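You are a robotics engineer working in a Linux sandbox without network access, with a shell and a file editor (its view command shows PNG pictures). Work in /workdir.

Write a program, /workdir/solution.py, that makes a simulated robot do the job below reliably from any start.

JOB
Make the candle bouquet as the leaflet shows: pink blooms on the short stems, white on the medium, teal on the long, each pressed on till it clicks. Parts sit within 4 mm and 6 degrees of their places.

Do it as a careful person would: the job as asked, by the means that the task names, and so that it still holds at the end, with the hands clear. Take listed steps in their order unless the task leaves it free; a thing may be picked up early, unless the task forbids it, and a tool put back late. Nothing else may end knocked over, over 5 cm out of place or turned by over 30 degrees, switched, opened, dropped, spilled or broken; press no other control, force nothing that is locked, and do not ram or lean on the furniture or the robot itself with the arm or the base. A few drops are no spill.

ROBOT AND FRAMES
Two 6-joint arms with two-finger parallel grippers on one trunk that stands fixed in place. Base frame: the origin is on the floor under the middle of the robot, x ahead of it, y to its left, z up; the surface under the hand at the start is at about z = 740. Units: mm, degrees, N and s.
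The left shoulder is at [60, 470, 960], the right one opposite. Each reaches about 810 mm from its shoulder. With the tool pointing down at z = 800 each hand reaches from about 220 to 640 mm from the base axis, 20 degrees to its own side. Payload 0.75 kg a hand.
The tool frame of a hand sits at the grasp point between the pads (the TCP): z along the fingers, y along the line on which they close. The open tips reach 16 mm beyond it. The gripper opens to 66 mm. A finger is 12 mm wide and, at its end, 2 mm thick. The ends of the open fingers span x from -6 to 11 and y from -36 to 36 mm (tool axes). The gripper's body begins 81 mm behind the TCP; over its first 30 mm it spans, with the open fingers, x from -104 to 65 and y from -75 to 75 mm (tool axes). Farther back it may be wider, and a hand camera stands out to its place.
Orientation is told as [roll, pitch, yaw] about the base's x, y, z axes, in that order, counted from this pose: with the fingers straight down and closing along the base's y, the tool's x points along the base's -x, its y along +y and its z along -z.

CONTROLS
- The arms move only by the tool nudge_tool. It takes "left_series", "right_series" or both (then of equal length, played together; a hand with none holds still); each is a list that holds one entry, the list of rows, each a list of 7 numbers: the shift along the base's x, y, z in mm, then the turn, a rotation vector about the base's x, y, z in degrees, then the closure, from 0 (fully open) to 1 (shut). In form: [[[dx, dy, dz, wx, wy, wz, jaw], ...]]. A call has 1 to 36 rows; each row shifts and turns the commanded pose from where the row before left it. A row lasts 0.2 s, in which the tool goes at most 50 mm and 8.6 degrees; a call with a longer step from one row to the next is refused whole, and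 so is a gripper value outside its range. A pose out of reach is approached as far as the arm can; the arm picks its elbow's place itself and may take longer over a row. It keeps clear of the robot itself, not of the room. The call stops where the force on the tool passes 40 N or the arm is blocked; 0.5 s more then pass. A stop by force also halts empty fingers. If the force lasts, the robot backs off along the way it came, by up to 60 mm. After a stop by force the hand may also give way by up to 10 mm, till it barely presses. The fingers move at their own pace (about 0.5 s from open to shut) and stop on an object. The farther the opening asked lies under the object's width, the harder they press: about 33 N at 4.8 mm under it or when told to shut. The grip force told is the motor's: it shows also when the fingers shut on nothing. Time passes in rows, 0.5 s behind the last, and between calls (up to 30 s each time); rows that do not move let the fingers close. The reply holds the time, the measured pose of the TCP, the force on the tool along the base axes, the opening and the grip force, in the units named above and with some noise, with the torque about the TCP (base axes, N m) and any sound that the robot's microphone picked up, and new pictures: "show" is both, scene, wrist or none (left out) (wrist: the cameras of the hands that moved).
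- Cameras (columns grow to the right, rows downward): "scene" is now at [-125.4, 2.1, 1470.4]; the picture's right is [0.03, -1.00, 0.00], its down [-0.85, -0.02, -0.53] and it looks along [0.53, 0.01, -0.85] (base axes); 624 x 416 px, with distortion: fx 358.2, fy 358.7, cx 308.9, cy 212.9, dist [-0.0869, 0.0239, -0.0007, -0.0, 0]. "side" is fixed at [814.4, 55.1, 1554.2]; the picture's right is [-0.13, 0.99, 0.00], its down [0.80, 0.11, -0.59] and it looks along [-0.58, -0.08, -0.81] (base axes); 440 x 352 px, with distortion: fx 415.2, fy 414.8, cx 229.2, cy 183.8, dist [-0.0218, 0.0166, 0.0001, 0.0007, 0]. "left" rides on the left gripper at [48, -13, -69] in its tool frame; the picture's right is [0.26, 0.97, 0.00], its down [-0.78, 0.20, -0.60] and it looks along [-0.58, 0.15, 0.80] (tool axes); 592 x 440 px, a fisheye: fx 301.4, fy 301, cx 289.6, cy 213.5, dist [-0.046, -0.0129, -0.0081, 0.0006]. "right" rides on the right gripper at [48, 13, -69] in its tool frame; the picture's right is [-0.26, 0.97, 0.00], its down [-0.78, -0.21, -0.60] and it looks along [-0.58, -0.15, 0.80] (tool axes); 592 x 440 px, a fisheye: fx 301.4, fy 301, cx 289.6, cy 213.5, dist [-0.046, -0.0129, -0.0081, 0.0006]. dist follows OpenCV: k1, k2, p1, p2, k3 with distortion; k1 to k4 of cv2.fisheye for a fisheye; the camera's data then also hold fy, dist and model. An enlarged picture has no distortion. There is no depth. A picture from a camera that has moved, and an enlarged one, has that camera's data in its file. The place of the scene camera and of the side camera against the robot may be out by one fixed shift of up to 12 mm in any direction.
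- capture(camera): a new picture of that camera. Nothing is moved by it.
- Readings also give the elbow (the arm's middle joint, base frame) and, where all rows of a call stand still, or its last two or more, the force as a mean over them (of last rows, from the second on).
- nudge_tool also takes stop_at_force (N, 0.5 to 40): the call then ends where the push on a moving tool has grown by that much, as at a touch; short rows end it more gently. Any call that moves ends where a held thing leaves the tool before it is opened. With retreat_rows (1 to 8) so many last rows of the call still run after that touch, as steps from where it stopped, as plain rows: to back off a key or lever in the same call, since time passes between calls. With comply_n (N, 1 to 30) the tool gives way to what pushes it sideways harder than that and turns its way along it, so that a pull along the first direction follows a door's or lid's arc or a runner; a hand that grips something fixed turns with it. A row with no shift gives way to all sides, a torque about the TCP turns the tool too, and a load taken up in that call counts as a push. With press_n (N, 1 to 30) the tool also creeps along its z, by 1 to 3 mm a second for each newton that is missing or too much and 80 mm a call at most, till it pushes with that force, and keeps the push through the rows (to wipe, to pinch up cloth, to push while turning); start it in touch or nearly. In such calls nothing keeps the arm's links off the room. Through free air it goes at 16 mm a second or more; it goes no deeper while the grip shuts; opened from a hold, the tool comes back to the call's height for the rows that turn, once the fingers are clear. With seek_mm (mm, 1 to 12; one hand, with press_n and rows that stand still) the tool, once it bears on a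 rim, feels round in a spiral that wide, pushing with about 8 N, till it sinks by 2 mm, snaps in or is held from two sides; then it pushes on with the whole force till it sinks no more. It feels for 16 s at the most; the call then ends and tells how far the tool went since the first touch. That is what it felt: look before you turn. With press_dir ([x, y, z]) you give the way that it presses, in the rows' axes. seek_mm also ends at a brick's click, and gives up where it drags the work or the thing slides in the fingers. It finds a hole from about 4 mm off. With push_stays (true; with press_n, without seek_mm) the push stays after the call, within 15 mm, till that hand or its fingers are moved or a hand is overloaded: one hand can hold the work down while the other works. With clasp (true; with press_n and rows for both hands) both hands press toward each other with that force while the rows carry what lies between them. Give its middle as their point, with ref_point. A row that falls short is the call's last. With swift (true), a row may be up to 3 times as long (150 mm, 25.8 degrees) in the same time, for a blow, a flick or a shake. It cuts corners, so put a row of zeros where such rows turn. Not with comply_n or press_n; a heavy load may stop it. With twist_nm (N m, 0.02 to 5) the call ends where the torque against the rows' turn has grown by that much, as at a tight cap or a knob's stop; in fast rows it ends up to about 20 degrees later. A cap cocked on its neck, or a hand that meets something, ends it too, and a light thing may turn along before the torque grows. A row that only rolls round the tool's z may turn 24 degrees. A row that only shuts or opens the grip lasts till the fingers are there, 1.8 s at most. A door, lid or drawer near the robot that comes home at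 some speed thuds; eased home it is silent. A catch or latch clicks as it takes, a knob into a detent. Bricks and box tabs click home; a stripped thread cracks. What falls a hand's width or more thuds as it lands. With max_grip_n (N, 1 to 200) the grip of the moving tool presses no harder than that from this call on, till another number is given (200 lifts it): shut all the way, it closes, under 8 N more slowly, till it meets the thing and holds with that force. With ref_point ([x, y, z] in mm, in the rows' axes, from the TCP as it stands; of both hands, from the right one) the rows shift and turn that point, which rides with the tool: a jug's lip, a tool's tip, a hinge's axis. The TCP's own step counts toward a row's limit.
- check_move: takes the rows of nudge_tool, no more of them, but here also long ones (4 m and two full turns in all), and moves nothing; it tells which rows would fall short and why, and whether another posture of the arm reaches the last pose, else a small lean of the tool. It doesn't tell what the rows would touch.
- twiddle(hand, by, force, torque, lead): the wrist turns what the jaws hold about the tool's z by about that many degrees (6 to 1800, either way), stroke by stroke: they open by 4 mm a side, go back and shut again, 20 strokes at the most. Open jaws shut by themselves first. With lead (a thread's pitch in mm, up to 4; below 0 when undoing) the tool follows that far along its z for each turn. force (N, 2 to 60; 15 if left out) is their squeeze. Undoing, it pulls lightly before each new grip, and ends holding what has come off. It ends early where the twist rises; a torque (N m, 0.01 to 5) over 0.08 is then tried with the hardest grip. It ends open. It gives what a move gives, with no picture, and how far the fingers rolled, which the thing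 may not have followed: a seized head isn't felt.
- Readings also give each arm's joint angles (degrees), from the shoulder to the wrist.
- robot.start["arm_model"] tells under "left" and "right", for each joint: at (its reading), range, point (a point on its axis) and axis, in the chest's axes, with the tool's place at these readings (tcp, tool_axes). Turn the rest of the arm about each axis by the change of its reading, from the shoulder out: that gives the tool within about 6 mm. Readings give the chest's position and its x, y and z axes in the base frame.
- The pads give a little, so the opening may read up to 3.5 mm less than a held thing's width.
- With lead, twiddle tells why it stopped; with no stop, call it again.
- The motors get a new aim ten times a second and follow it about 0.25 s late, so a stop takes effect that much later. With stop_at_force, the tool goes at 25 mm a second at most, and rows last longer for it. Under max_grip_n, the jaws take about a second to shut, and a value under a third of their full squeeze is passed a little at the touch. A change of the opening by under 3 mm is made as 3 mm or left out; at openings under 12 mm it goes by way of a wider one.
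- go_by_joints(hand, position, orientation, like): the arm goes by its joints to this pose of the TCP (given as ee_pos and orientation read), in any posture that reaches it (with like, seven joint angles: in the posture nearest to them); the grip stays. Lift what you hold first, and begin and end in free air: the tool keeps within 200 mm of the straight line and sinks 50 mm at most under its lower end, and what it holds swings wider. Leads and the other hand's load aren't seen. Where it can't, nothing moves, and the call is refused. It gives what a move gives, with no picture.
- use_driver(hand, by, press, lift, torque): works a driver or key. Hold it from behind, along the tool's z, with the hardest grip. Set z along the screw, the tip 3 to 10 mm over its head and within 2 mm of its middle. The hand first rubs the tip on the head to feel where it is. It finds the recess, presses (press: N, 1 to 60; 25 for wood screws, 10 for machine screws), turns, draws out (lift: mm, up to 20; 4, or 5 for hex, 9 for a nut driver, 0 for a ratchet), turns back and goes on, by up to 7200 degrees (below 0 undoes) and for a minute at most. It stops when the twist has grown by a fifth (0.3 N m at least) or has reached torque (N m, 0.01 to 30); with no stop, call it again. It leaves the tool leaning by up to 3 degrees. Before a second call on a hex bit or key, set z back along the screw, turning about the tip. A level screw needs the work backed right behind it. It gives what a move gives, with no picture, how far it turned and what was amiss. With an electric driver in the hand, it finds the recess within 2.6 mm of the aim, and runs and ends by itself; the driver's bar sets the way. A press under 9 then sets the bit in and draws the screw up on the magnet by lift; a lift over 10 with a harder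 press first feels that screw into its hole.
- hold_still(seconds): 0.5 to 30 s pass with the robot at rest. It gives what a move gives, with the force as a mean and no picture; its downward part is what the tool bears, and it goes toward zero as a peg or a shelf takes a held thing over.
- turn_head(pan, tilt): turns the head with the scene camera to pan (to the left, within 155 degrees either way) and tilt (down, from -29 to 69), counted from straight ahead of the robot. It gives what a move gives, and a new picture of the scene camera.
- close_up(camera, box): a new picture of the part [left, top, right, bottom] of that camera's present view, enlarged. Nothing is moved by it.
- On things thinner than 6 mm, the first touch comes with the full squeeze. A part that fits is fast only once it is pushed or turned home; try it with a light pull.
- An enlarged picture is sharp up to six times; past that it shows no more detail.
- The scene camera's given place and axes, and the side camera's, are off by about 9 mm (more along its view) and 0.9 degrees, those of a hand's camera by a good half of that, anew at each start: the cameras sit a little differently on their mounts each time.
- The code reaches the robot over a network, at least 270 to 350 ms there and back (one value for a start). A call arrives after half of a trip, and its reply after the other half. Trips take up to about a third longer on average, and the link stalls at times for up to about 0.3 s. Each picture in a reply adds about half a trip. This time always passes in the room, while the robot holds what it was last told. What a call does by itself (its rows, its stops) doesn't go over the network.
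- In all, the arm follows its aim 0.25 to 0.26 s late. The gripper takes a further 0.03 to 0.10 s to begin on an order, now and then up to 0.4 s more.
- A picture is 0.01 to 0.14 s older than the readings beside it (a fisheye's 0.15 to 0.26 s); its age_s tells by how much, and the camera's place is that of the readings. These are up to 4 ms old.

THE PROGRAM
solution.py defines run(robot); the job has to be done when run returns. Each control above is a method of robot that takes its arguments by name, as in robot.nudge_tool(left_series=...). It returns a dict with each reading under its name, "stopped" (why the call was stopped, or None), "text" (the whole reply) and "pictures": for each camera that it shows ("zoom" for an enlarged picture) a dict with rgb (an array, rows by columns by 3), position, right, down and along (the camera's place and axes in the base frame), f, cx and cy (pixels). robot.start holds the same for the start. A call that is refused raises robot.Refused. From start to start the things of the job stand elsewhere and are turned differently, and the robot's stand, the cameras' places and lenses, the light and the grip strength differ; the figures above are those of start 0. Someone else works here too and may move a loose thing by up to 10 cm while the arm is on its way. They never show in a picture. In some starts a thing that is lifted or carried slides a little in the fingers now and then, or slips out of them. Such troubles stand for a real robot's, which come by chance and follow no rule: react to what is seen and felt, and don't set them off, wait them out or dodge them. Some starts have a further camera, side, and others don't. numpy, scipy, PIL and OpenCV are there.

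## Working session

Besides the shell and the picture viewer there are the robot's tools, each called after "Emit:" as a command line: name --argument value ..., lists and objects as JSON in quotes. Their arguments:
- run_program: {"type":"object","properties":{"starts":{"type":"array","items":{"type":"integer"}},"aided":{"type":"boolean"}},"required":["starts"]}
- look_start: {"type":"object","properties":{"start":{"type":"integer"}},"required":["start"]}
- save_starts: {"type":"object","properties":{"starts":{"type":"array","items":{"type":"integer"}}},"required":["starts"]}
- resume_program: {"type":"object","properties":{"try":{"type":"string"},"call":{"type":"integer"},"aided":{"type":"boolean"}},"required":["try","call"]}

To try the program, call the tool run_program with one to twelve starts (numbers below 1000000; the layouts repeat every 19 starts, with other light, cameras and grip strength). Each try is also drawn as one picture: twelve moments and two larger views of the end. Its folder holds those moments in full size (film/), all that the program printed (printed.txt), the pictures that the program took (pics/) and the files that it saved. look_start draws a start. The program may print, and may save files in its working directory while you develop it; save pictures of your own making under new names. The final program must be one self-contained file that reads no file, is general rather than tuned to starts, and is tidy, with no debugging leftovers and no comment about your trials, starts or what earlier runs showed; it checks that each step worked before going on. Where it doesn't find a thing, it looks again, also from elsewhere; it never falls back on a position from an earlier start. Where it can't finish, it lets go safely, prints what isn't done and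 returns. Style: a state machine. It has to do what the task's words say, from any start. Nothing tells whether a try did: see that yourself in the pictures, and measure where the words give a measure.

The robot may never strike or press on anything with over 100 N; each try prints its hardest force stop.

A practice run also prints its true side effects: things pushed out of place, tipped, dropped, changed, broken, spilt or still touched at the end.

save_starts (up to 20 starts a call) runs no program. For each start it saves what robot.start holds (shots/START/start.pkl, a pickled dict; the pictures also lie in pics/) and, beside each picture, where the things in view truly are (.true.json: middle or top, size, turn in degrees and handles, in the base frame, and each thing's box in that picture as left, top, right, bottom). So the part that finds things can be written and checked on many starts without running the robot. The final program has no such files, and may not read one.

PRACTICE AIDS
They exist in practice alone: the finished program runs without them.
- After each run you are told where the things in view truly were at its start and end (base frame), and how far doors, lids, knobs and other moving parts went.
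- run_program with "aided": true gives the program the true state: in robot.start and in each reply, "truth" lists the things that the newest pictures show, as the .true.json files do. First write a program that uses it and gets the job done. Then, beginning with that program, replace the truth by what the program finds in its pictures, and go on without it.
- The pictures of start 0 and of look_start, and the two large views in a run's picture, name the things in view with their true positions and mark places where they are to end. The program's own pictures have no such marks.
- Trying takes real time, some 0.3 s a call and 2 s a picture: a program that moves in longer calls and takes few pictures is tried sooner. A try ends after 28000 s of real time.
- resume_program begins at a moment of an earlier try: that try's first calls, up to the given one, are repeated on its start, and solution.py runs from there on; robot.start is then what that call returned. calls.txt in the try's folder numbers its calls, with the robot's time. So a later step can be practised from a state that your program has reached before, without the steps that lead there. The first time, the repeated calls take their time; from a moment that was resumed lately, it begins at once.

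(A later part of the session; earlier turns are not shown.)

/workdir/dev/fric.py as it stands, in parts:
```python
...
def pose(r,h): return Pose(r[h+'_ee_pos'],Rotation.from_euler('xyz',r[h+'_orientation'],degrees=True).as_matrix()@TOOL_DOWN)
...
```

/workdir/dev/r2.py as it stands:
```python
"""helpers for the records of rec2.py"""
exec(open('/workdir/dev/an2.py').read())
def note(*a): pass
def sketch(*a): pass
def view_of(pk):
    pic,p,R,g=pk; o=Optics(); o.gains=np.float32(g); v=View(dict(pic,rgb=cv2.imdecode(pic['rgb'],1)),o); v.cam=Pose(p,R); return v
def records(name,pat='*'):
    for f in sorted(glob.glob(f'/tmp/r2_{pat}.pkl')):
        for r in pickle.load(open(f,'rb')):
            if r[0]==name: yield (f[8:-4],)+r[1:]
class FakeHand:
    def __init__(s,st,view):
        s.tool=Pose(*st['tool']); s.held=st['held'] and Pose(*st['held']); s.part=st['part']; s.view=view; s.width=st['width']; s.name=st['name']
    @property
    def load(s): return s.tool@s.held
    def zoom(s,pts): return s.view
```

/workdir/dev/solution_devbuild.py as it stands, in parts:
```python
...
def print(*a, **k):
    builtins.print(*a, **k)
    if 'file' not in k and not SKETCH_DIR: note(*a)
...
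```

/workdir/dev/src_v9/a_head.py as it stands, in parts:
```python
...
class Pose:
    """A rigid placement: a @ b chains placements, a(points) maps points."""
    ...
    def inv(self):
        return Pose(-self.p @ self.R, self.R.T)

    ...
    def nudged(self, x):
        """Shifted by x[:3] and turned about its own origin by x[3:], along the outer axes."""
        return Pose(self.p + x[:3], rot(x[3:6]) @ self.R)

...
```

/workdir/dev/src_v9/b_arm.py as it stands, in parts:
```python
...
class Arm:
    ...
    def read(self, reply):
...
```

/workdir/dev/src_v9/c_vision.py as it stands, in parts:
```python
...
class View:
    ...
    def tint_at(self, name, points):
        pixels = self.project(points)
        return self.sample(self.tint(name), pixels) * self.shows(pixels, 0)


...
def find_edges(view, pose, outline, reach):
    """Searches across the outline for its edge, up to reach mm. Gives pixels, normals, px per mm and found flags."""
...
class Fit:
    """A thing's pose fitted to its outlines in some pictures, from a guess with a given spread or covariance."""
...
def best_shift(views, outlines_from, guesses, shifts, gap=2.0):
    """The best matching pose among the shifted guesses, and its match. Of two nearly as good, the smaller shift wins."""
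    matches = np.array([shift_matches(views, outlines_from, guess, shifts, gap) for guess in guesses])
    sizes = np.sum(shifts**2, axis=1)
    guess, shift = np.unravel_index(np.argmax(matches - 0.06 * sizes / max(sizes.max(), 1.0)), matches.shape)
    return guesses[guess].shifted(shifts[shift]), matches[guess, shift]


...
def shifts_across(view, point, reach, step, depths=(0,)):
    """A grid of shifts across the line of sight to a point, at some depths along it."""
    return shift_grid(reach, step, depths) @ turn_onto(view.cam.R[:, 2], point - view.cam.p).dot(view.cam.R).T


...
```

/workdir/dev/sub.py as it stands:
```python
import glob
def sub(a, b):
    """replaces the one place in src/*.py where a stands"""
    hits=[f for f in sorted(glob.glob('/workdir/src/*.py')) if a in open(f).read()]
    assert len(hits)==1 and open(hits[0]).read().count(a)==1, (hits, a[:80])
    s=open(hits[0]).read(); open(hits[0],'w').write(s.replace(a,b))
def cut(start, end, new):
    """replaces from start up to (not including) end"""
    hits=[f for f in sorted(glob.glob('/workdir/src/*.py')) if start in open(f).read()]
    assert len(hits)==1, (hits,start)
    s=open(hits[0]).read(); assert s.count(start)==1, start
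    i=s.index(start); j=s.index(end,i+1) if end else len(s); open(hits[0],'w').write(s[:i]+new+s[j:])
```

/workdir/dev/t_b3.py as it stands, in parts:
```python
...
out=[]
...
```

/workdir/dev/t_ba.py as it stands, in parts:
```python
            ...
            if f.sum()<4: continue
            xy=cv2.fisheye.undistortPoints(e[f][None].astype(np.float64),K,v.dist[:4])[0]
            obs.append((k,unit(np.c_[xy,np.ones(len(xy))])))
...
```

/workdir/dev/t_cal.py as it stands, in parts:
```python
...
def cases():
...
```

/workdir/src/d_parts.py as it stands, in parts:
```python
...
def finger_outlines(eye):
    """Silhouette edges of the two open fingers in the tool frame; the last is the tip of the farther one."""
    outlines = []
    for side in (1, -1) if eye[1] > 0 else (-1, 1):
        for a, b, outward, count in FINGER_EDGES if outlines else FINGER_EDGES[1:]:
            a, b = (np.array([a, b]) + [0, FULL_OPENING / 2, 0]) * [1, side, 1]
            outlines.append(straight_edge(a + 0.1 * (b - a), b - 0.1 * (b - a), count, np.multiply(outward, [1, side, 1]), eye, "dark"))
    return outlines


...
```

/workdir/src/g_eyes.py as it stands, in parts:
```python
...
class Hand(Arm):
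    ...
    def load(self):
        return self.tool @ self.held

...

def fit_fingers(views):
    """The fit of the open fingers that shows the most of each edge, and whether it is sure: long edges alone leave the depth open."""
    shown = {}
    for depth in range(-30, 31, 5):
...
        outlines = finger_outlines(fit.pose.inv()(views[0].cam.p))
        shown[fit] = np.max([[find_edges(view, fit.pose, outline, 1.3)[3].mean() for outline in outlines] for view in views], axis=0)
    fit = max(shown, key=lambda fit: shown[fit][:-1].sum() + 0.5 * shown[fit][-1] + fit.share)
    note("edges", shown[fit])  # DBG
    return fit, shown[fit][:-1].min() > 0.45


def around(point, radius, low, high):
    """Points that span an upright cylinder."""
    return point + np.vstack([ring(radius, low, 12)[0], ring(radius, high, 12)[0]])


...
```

View /tmp/fing.png

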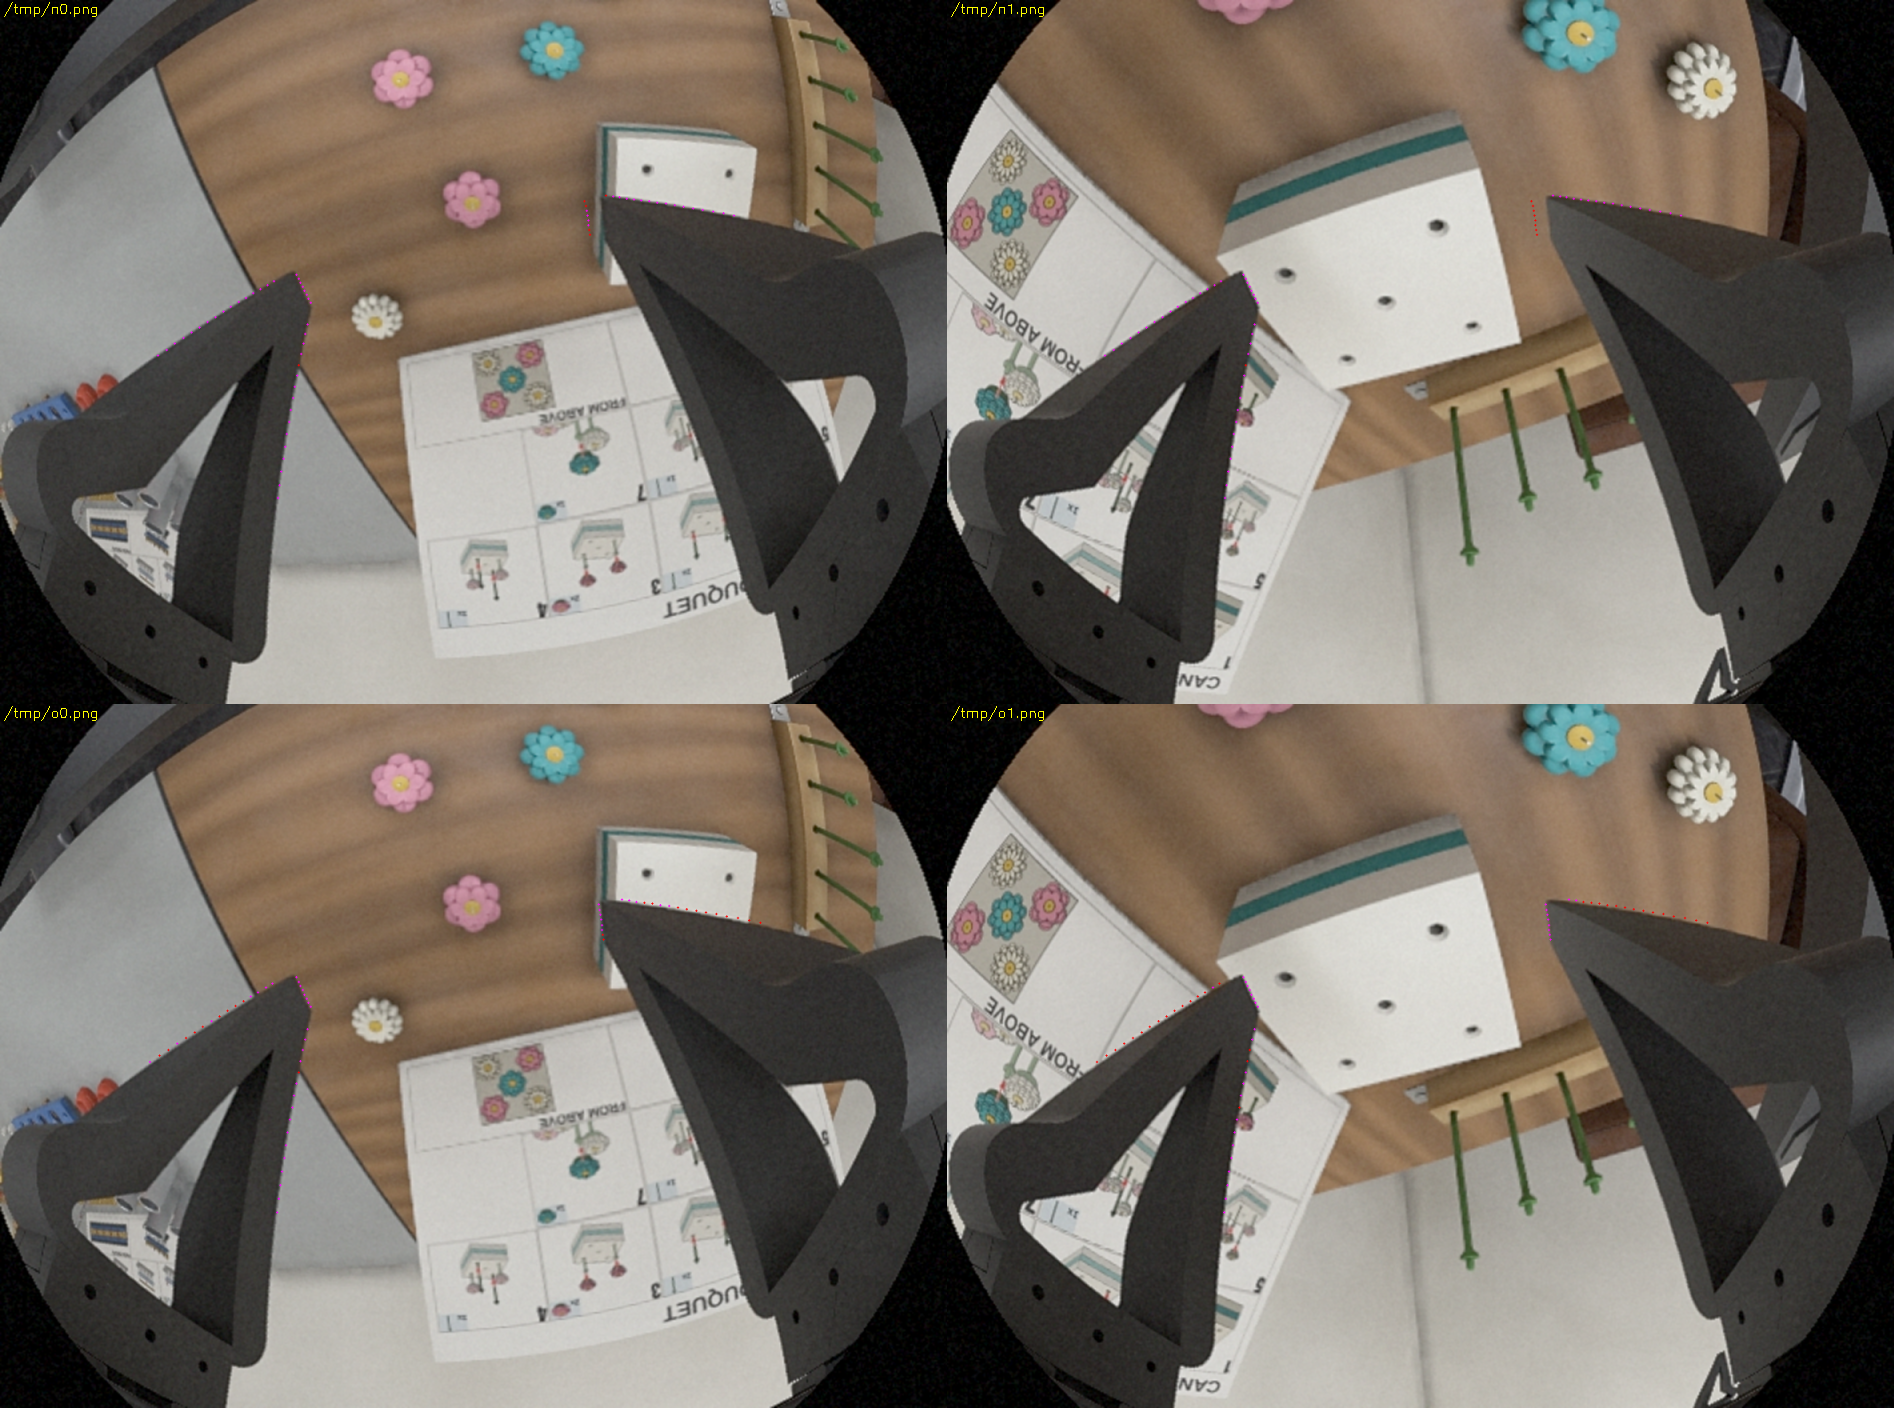

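```bash
cd /workdir && cat > /tmp/ed.py <<'E'
exec(open('/workdir/dev/sub.py').read())
cut('def fit_fingers(views):','def around(','''def edge_support(views, pose, outline):
    """How much of a dark thing's edge is shown by some picture and belied by none."""
    found = max(find_edges(view, pose, outline, 1.0)[3].mean() for view in views)
    return found * min(np.mean(view.tint_at("dark", pose(outline.points - outline.outward)) > 0.3) for view in views)


def fit_fingers(views):
    """The fit of the open fingers with the best support for each edge, and whether it is sure: long edges alone leave the depth open."""
    support = {}
    for depth in range(-30, 31, 5):
        start, _ = best_shift(views, finger_outlines, [Pose()], shifts_across(views[0], np.zeros(3), 18, 1.0, [depth]), gap=1.0)
        fit = Fit(views, finger_outlines, start, [6, 6, 6, 0.4, 0.4, 0.4], [4, 3, 2, 1.2, 0.8, 0.8])
        support[fit] = np.array([edge_support(views, fit.pose, outline) for outline in finger_outlines(fit.pose.inv()(views[0].cam.p))])
    fit = max(support, key=lambda fit: support[fit].sum() + fit.share)
    note("edges", support[fit], support, fit)  # DBG
    return fit, support[fit].min() > 0.45


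''')
sub('    """Silhouette edges of the two open fingers in the tool frame; the last is the tip of the farther one."""','    """Silhouette edges of the two open fingers in the tool frame; the nearer finger\'s back is left out."""')
E
python3 /tmp/ed.py; cat > dev/t_cal7.py <<'E'
__name__='x'
exec(open('/workdir/dev/t_cal.py').read())
def note(*a):
    global SUP
    if a[0]=='edges': SUP=a[2]
was={(d[0],d[1]):d[4] for d in pickle.load(open('/tmp/ba.pkl','rb'))}
G=[];S=[]
for i,(s,h,views) in enumerate(cases()):
    if i%2!=int(sys.argv[1]): continue
    b,sure=fit_fingers(views); c=(views[0].cam.nudged(was[s,h])@views[0].cam.inv()@b.pose).p
    sc=lambda f:SUP[f].sum()+f.share
    wrong=[f for f in SUP if np.linalg.norm(f.pose.p-b.pose.p)>1.5]; w=max(wrong,key=sc) if wrong else None
    gap=sc(b)-sc(w) if w else 9; G.append(gap); S.append(SUP[b].min())
    if not sure or gap<0.7 or SUP[b].min()<0.75 or np.linalg.norm(c)>1.5 or (w and SUP[w].min()>0.45): print(s,h,sure,SUP[b],round(b.share,2),c,'| rival',w and (SUP[w],round(w.share,2),w.pose.p-b.pose.p))
print(np.percentile(G,[0,10,50]),np.percentile(S,[0,10,50]))
E
python3 dev/t_cal7.py 0 > /tmp/o0.txt & python3 dev/t_cal7.py 1 > /tmp/o1.txt; wait; cat /tmp/o0.txt /tmp/o1.txt | sed 's/array//g; s/np.float64//g'
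```

```text
65 left True [1.   1.   1.   1.   0.62] 0.85 [-0.42 -0.11 -0.03] | rival (([1. , 0. , 1. , 1. , 0.5]), (0.73), ([ 0.97, -1.35, -3.12]))
45 left True [1. 1. 1. 1. 1.] 0.94 [-0.37 -0.01 -0.05] | rival (([1.  , 0.62, 1.  , 1.  , 1.  ]), (0.81), ([ 0.49, -0.67, -1.54]))
[0.5  1.05 1.12] [0.62 0.88 1.  ]
67 right True [1. 1. 1. 1. 1.] 0.99 [-0.46  0.36  0.12] | rival (([1.  , 0.62, 1.  , 1.  , 1.  ]), (0.89), ([ 0.69,  0.84, -2.  ]))
47 right True [1. 1. 1. 1. 1.] 0.94 [-0.27 -0.1  -0.17] | rival (([1.  , 0.88, 1.  , 1.  , 1.  ]), (0.88), ([ 1.33,  1.99, -3.9 ]))
36 right True [1. 1. 1. 1. 1.] 0.93 [-0.38 -0.05 -0.04] | rival (([1.  , 0.88, 1.  , 1.  , 1.  ]), (0.79), ([ 0.44,  0.64, -1.29]))
31 right True [1. 1. 1. 1. 1.] 0.95 [-0.44  0.19  0.09] | rival (([1.  , 0.62, 1.  , 1.  , 1.  ]), (0.83), ([ 0.52,  0.64, -1.41]))
[0.18 0.92 1.12] [0.88 0.99 1.  ]
```

```bash
cd /workdir && ls dev src runs | head -120 && wc -l src/*.py
```

```text
dev:
a2.py
a3.py
an.py
an2.py
base.py
bias.py
build.sh
cal1.py
cal2.py
cal3.py
cmp.py
common.py
dbg.py
e1.py
e10.py
e2.py
e3.py
e4.py
e5.py
e6.py
e7.py
e8.py
e9.py
final.py
fric.py
hist.py
inject.py
inject2.py
lead.py
leans.py
leans2.py
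leans3.py
leans4.py
lint.py
lk.py
m.png
montage.py
pic.py
plantest.py
plantest2.py
r2.py
rec.py
rec2.py
refit.py
replay.py
show.py
slides.py
solution_devbuild.py
solution_final_v8.py
src_v0
src_v1
src_v2
src_v3
src_v4
src_v5
src_v6
src_v7
src_v8
src_v9
sub.py
sumry.py
t_b2.py
t_b3.py
t_ba.py
t_ba2.py
t_bloom.py
t_cal.py
t_cal2.py
t_cal3.py
t_cal4.py
t_cal5.py
t_cal6.py
t_cal7.py
t_held.py
t_held2.py
t_held3.py
t_hold.py
t_meas.py
t_rack.py
trk.py
wb.py

runs:
002_start4
003_start4
004_start18
005_start18
006_start18
007_start18
008_start18
009_start18
009_start5
010_start18
011_start19
011_start20
011_start21
011_start22
011_start23
011_start24
011_start25
011_start26
011_start27
011_start28
011_start29
011_start30
012_start18
013_start18
013_start2
013_start5
014_start13
014_start2
014_start5
015_start0
015_start1
015_start10
015_start11
015_start12
015_start14
015_start3
   90 src/a_head.py
  169 src/b_arm.py
  281 src/c_vision.py
  145 src/d_parts.py
   96 src/e_scene.py
  343 src/f_plan.py
  263 src/g_eyes.py
  553 src/h_job.py
 1940 total
```

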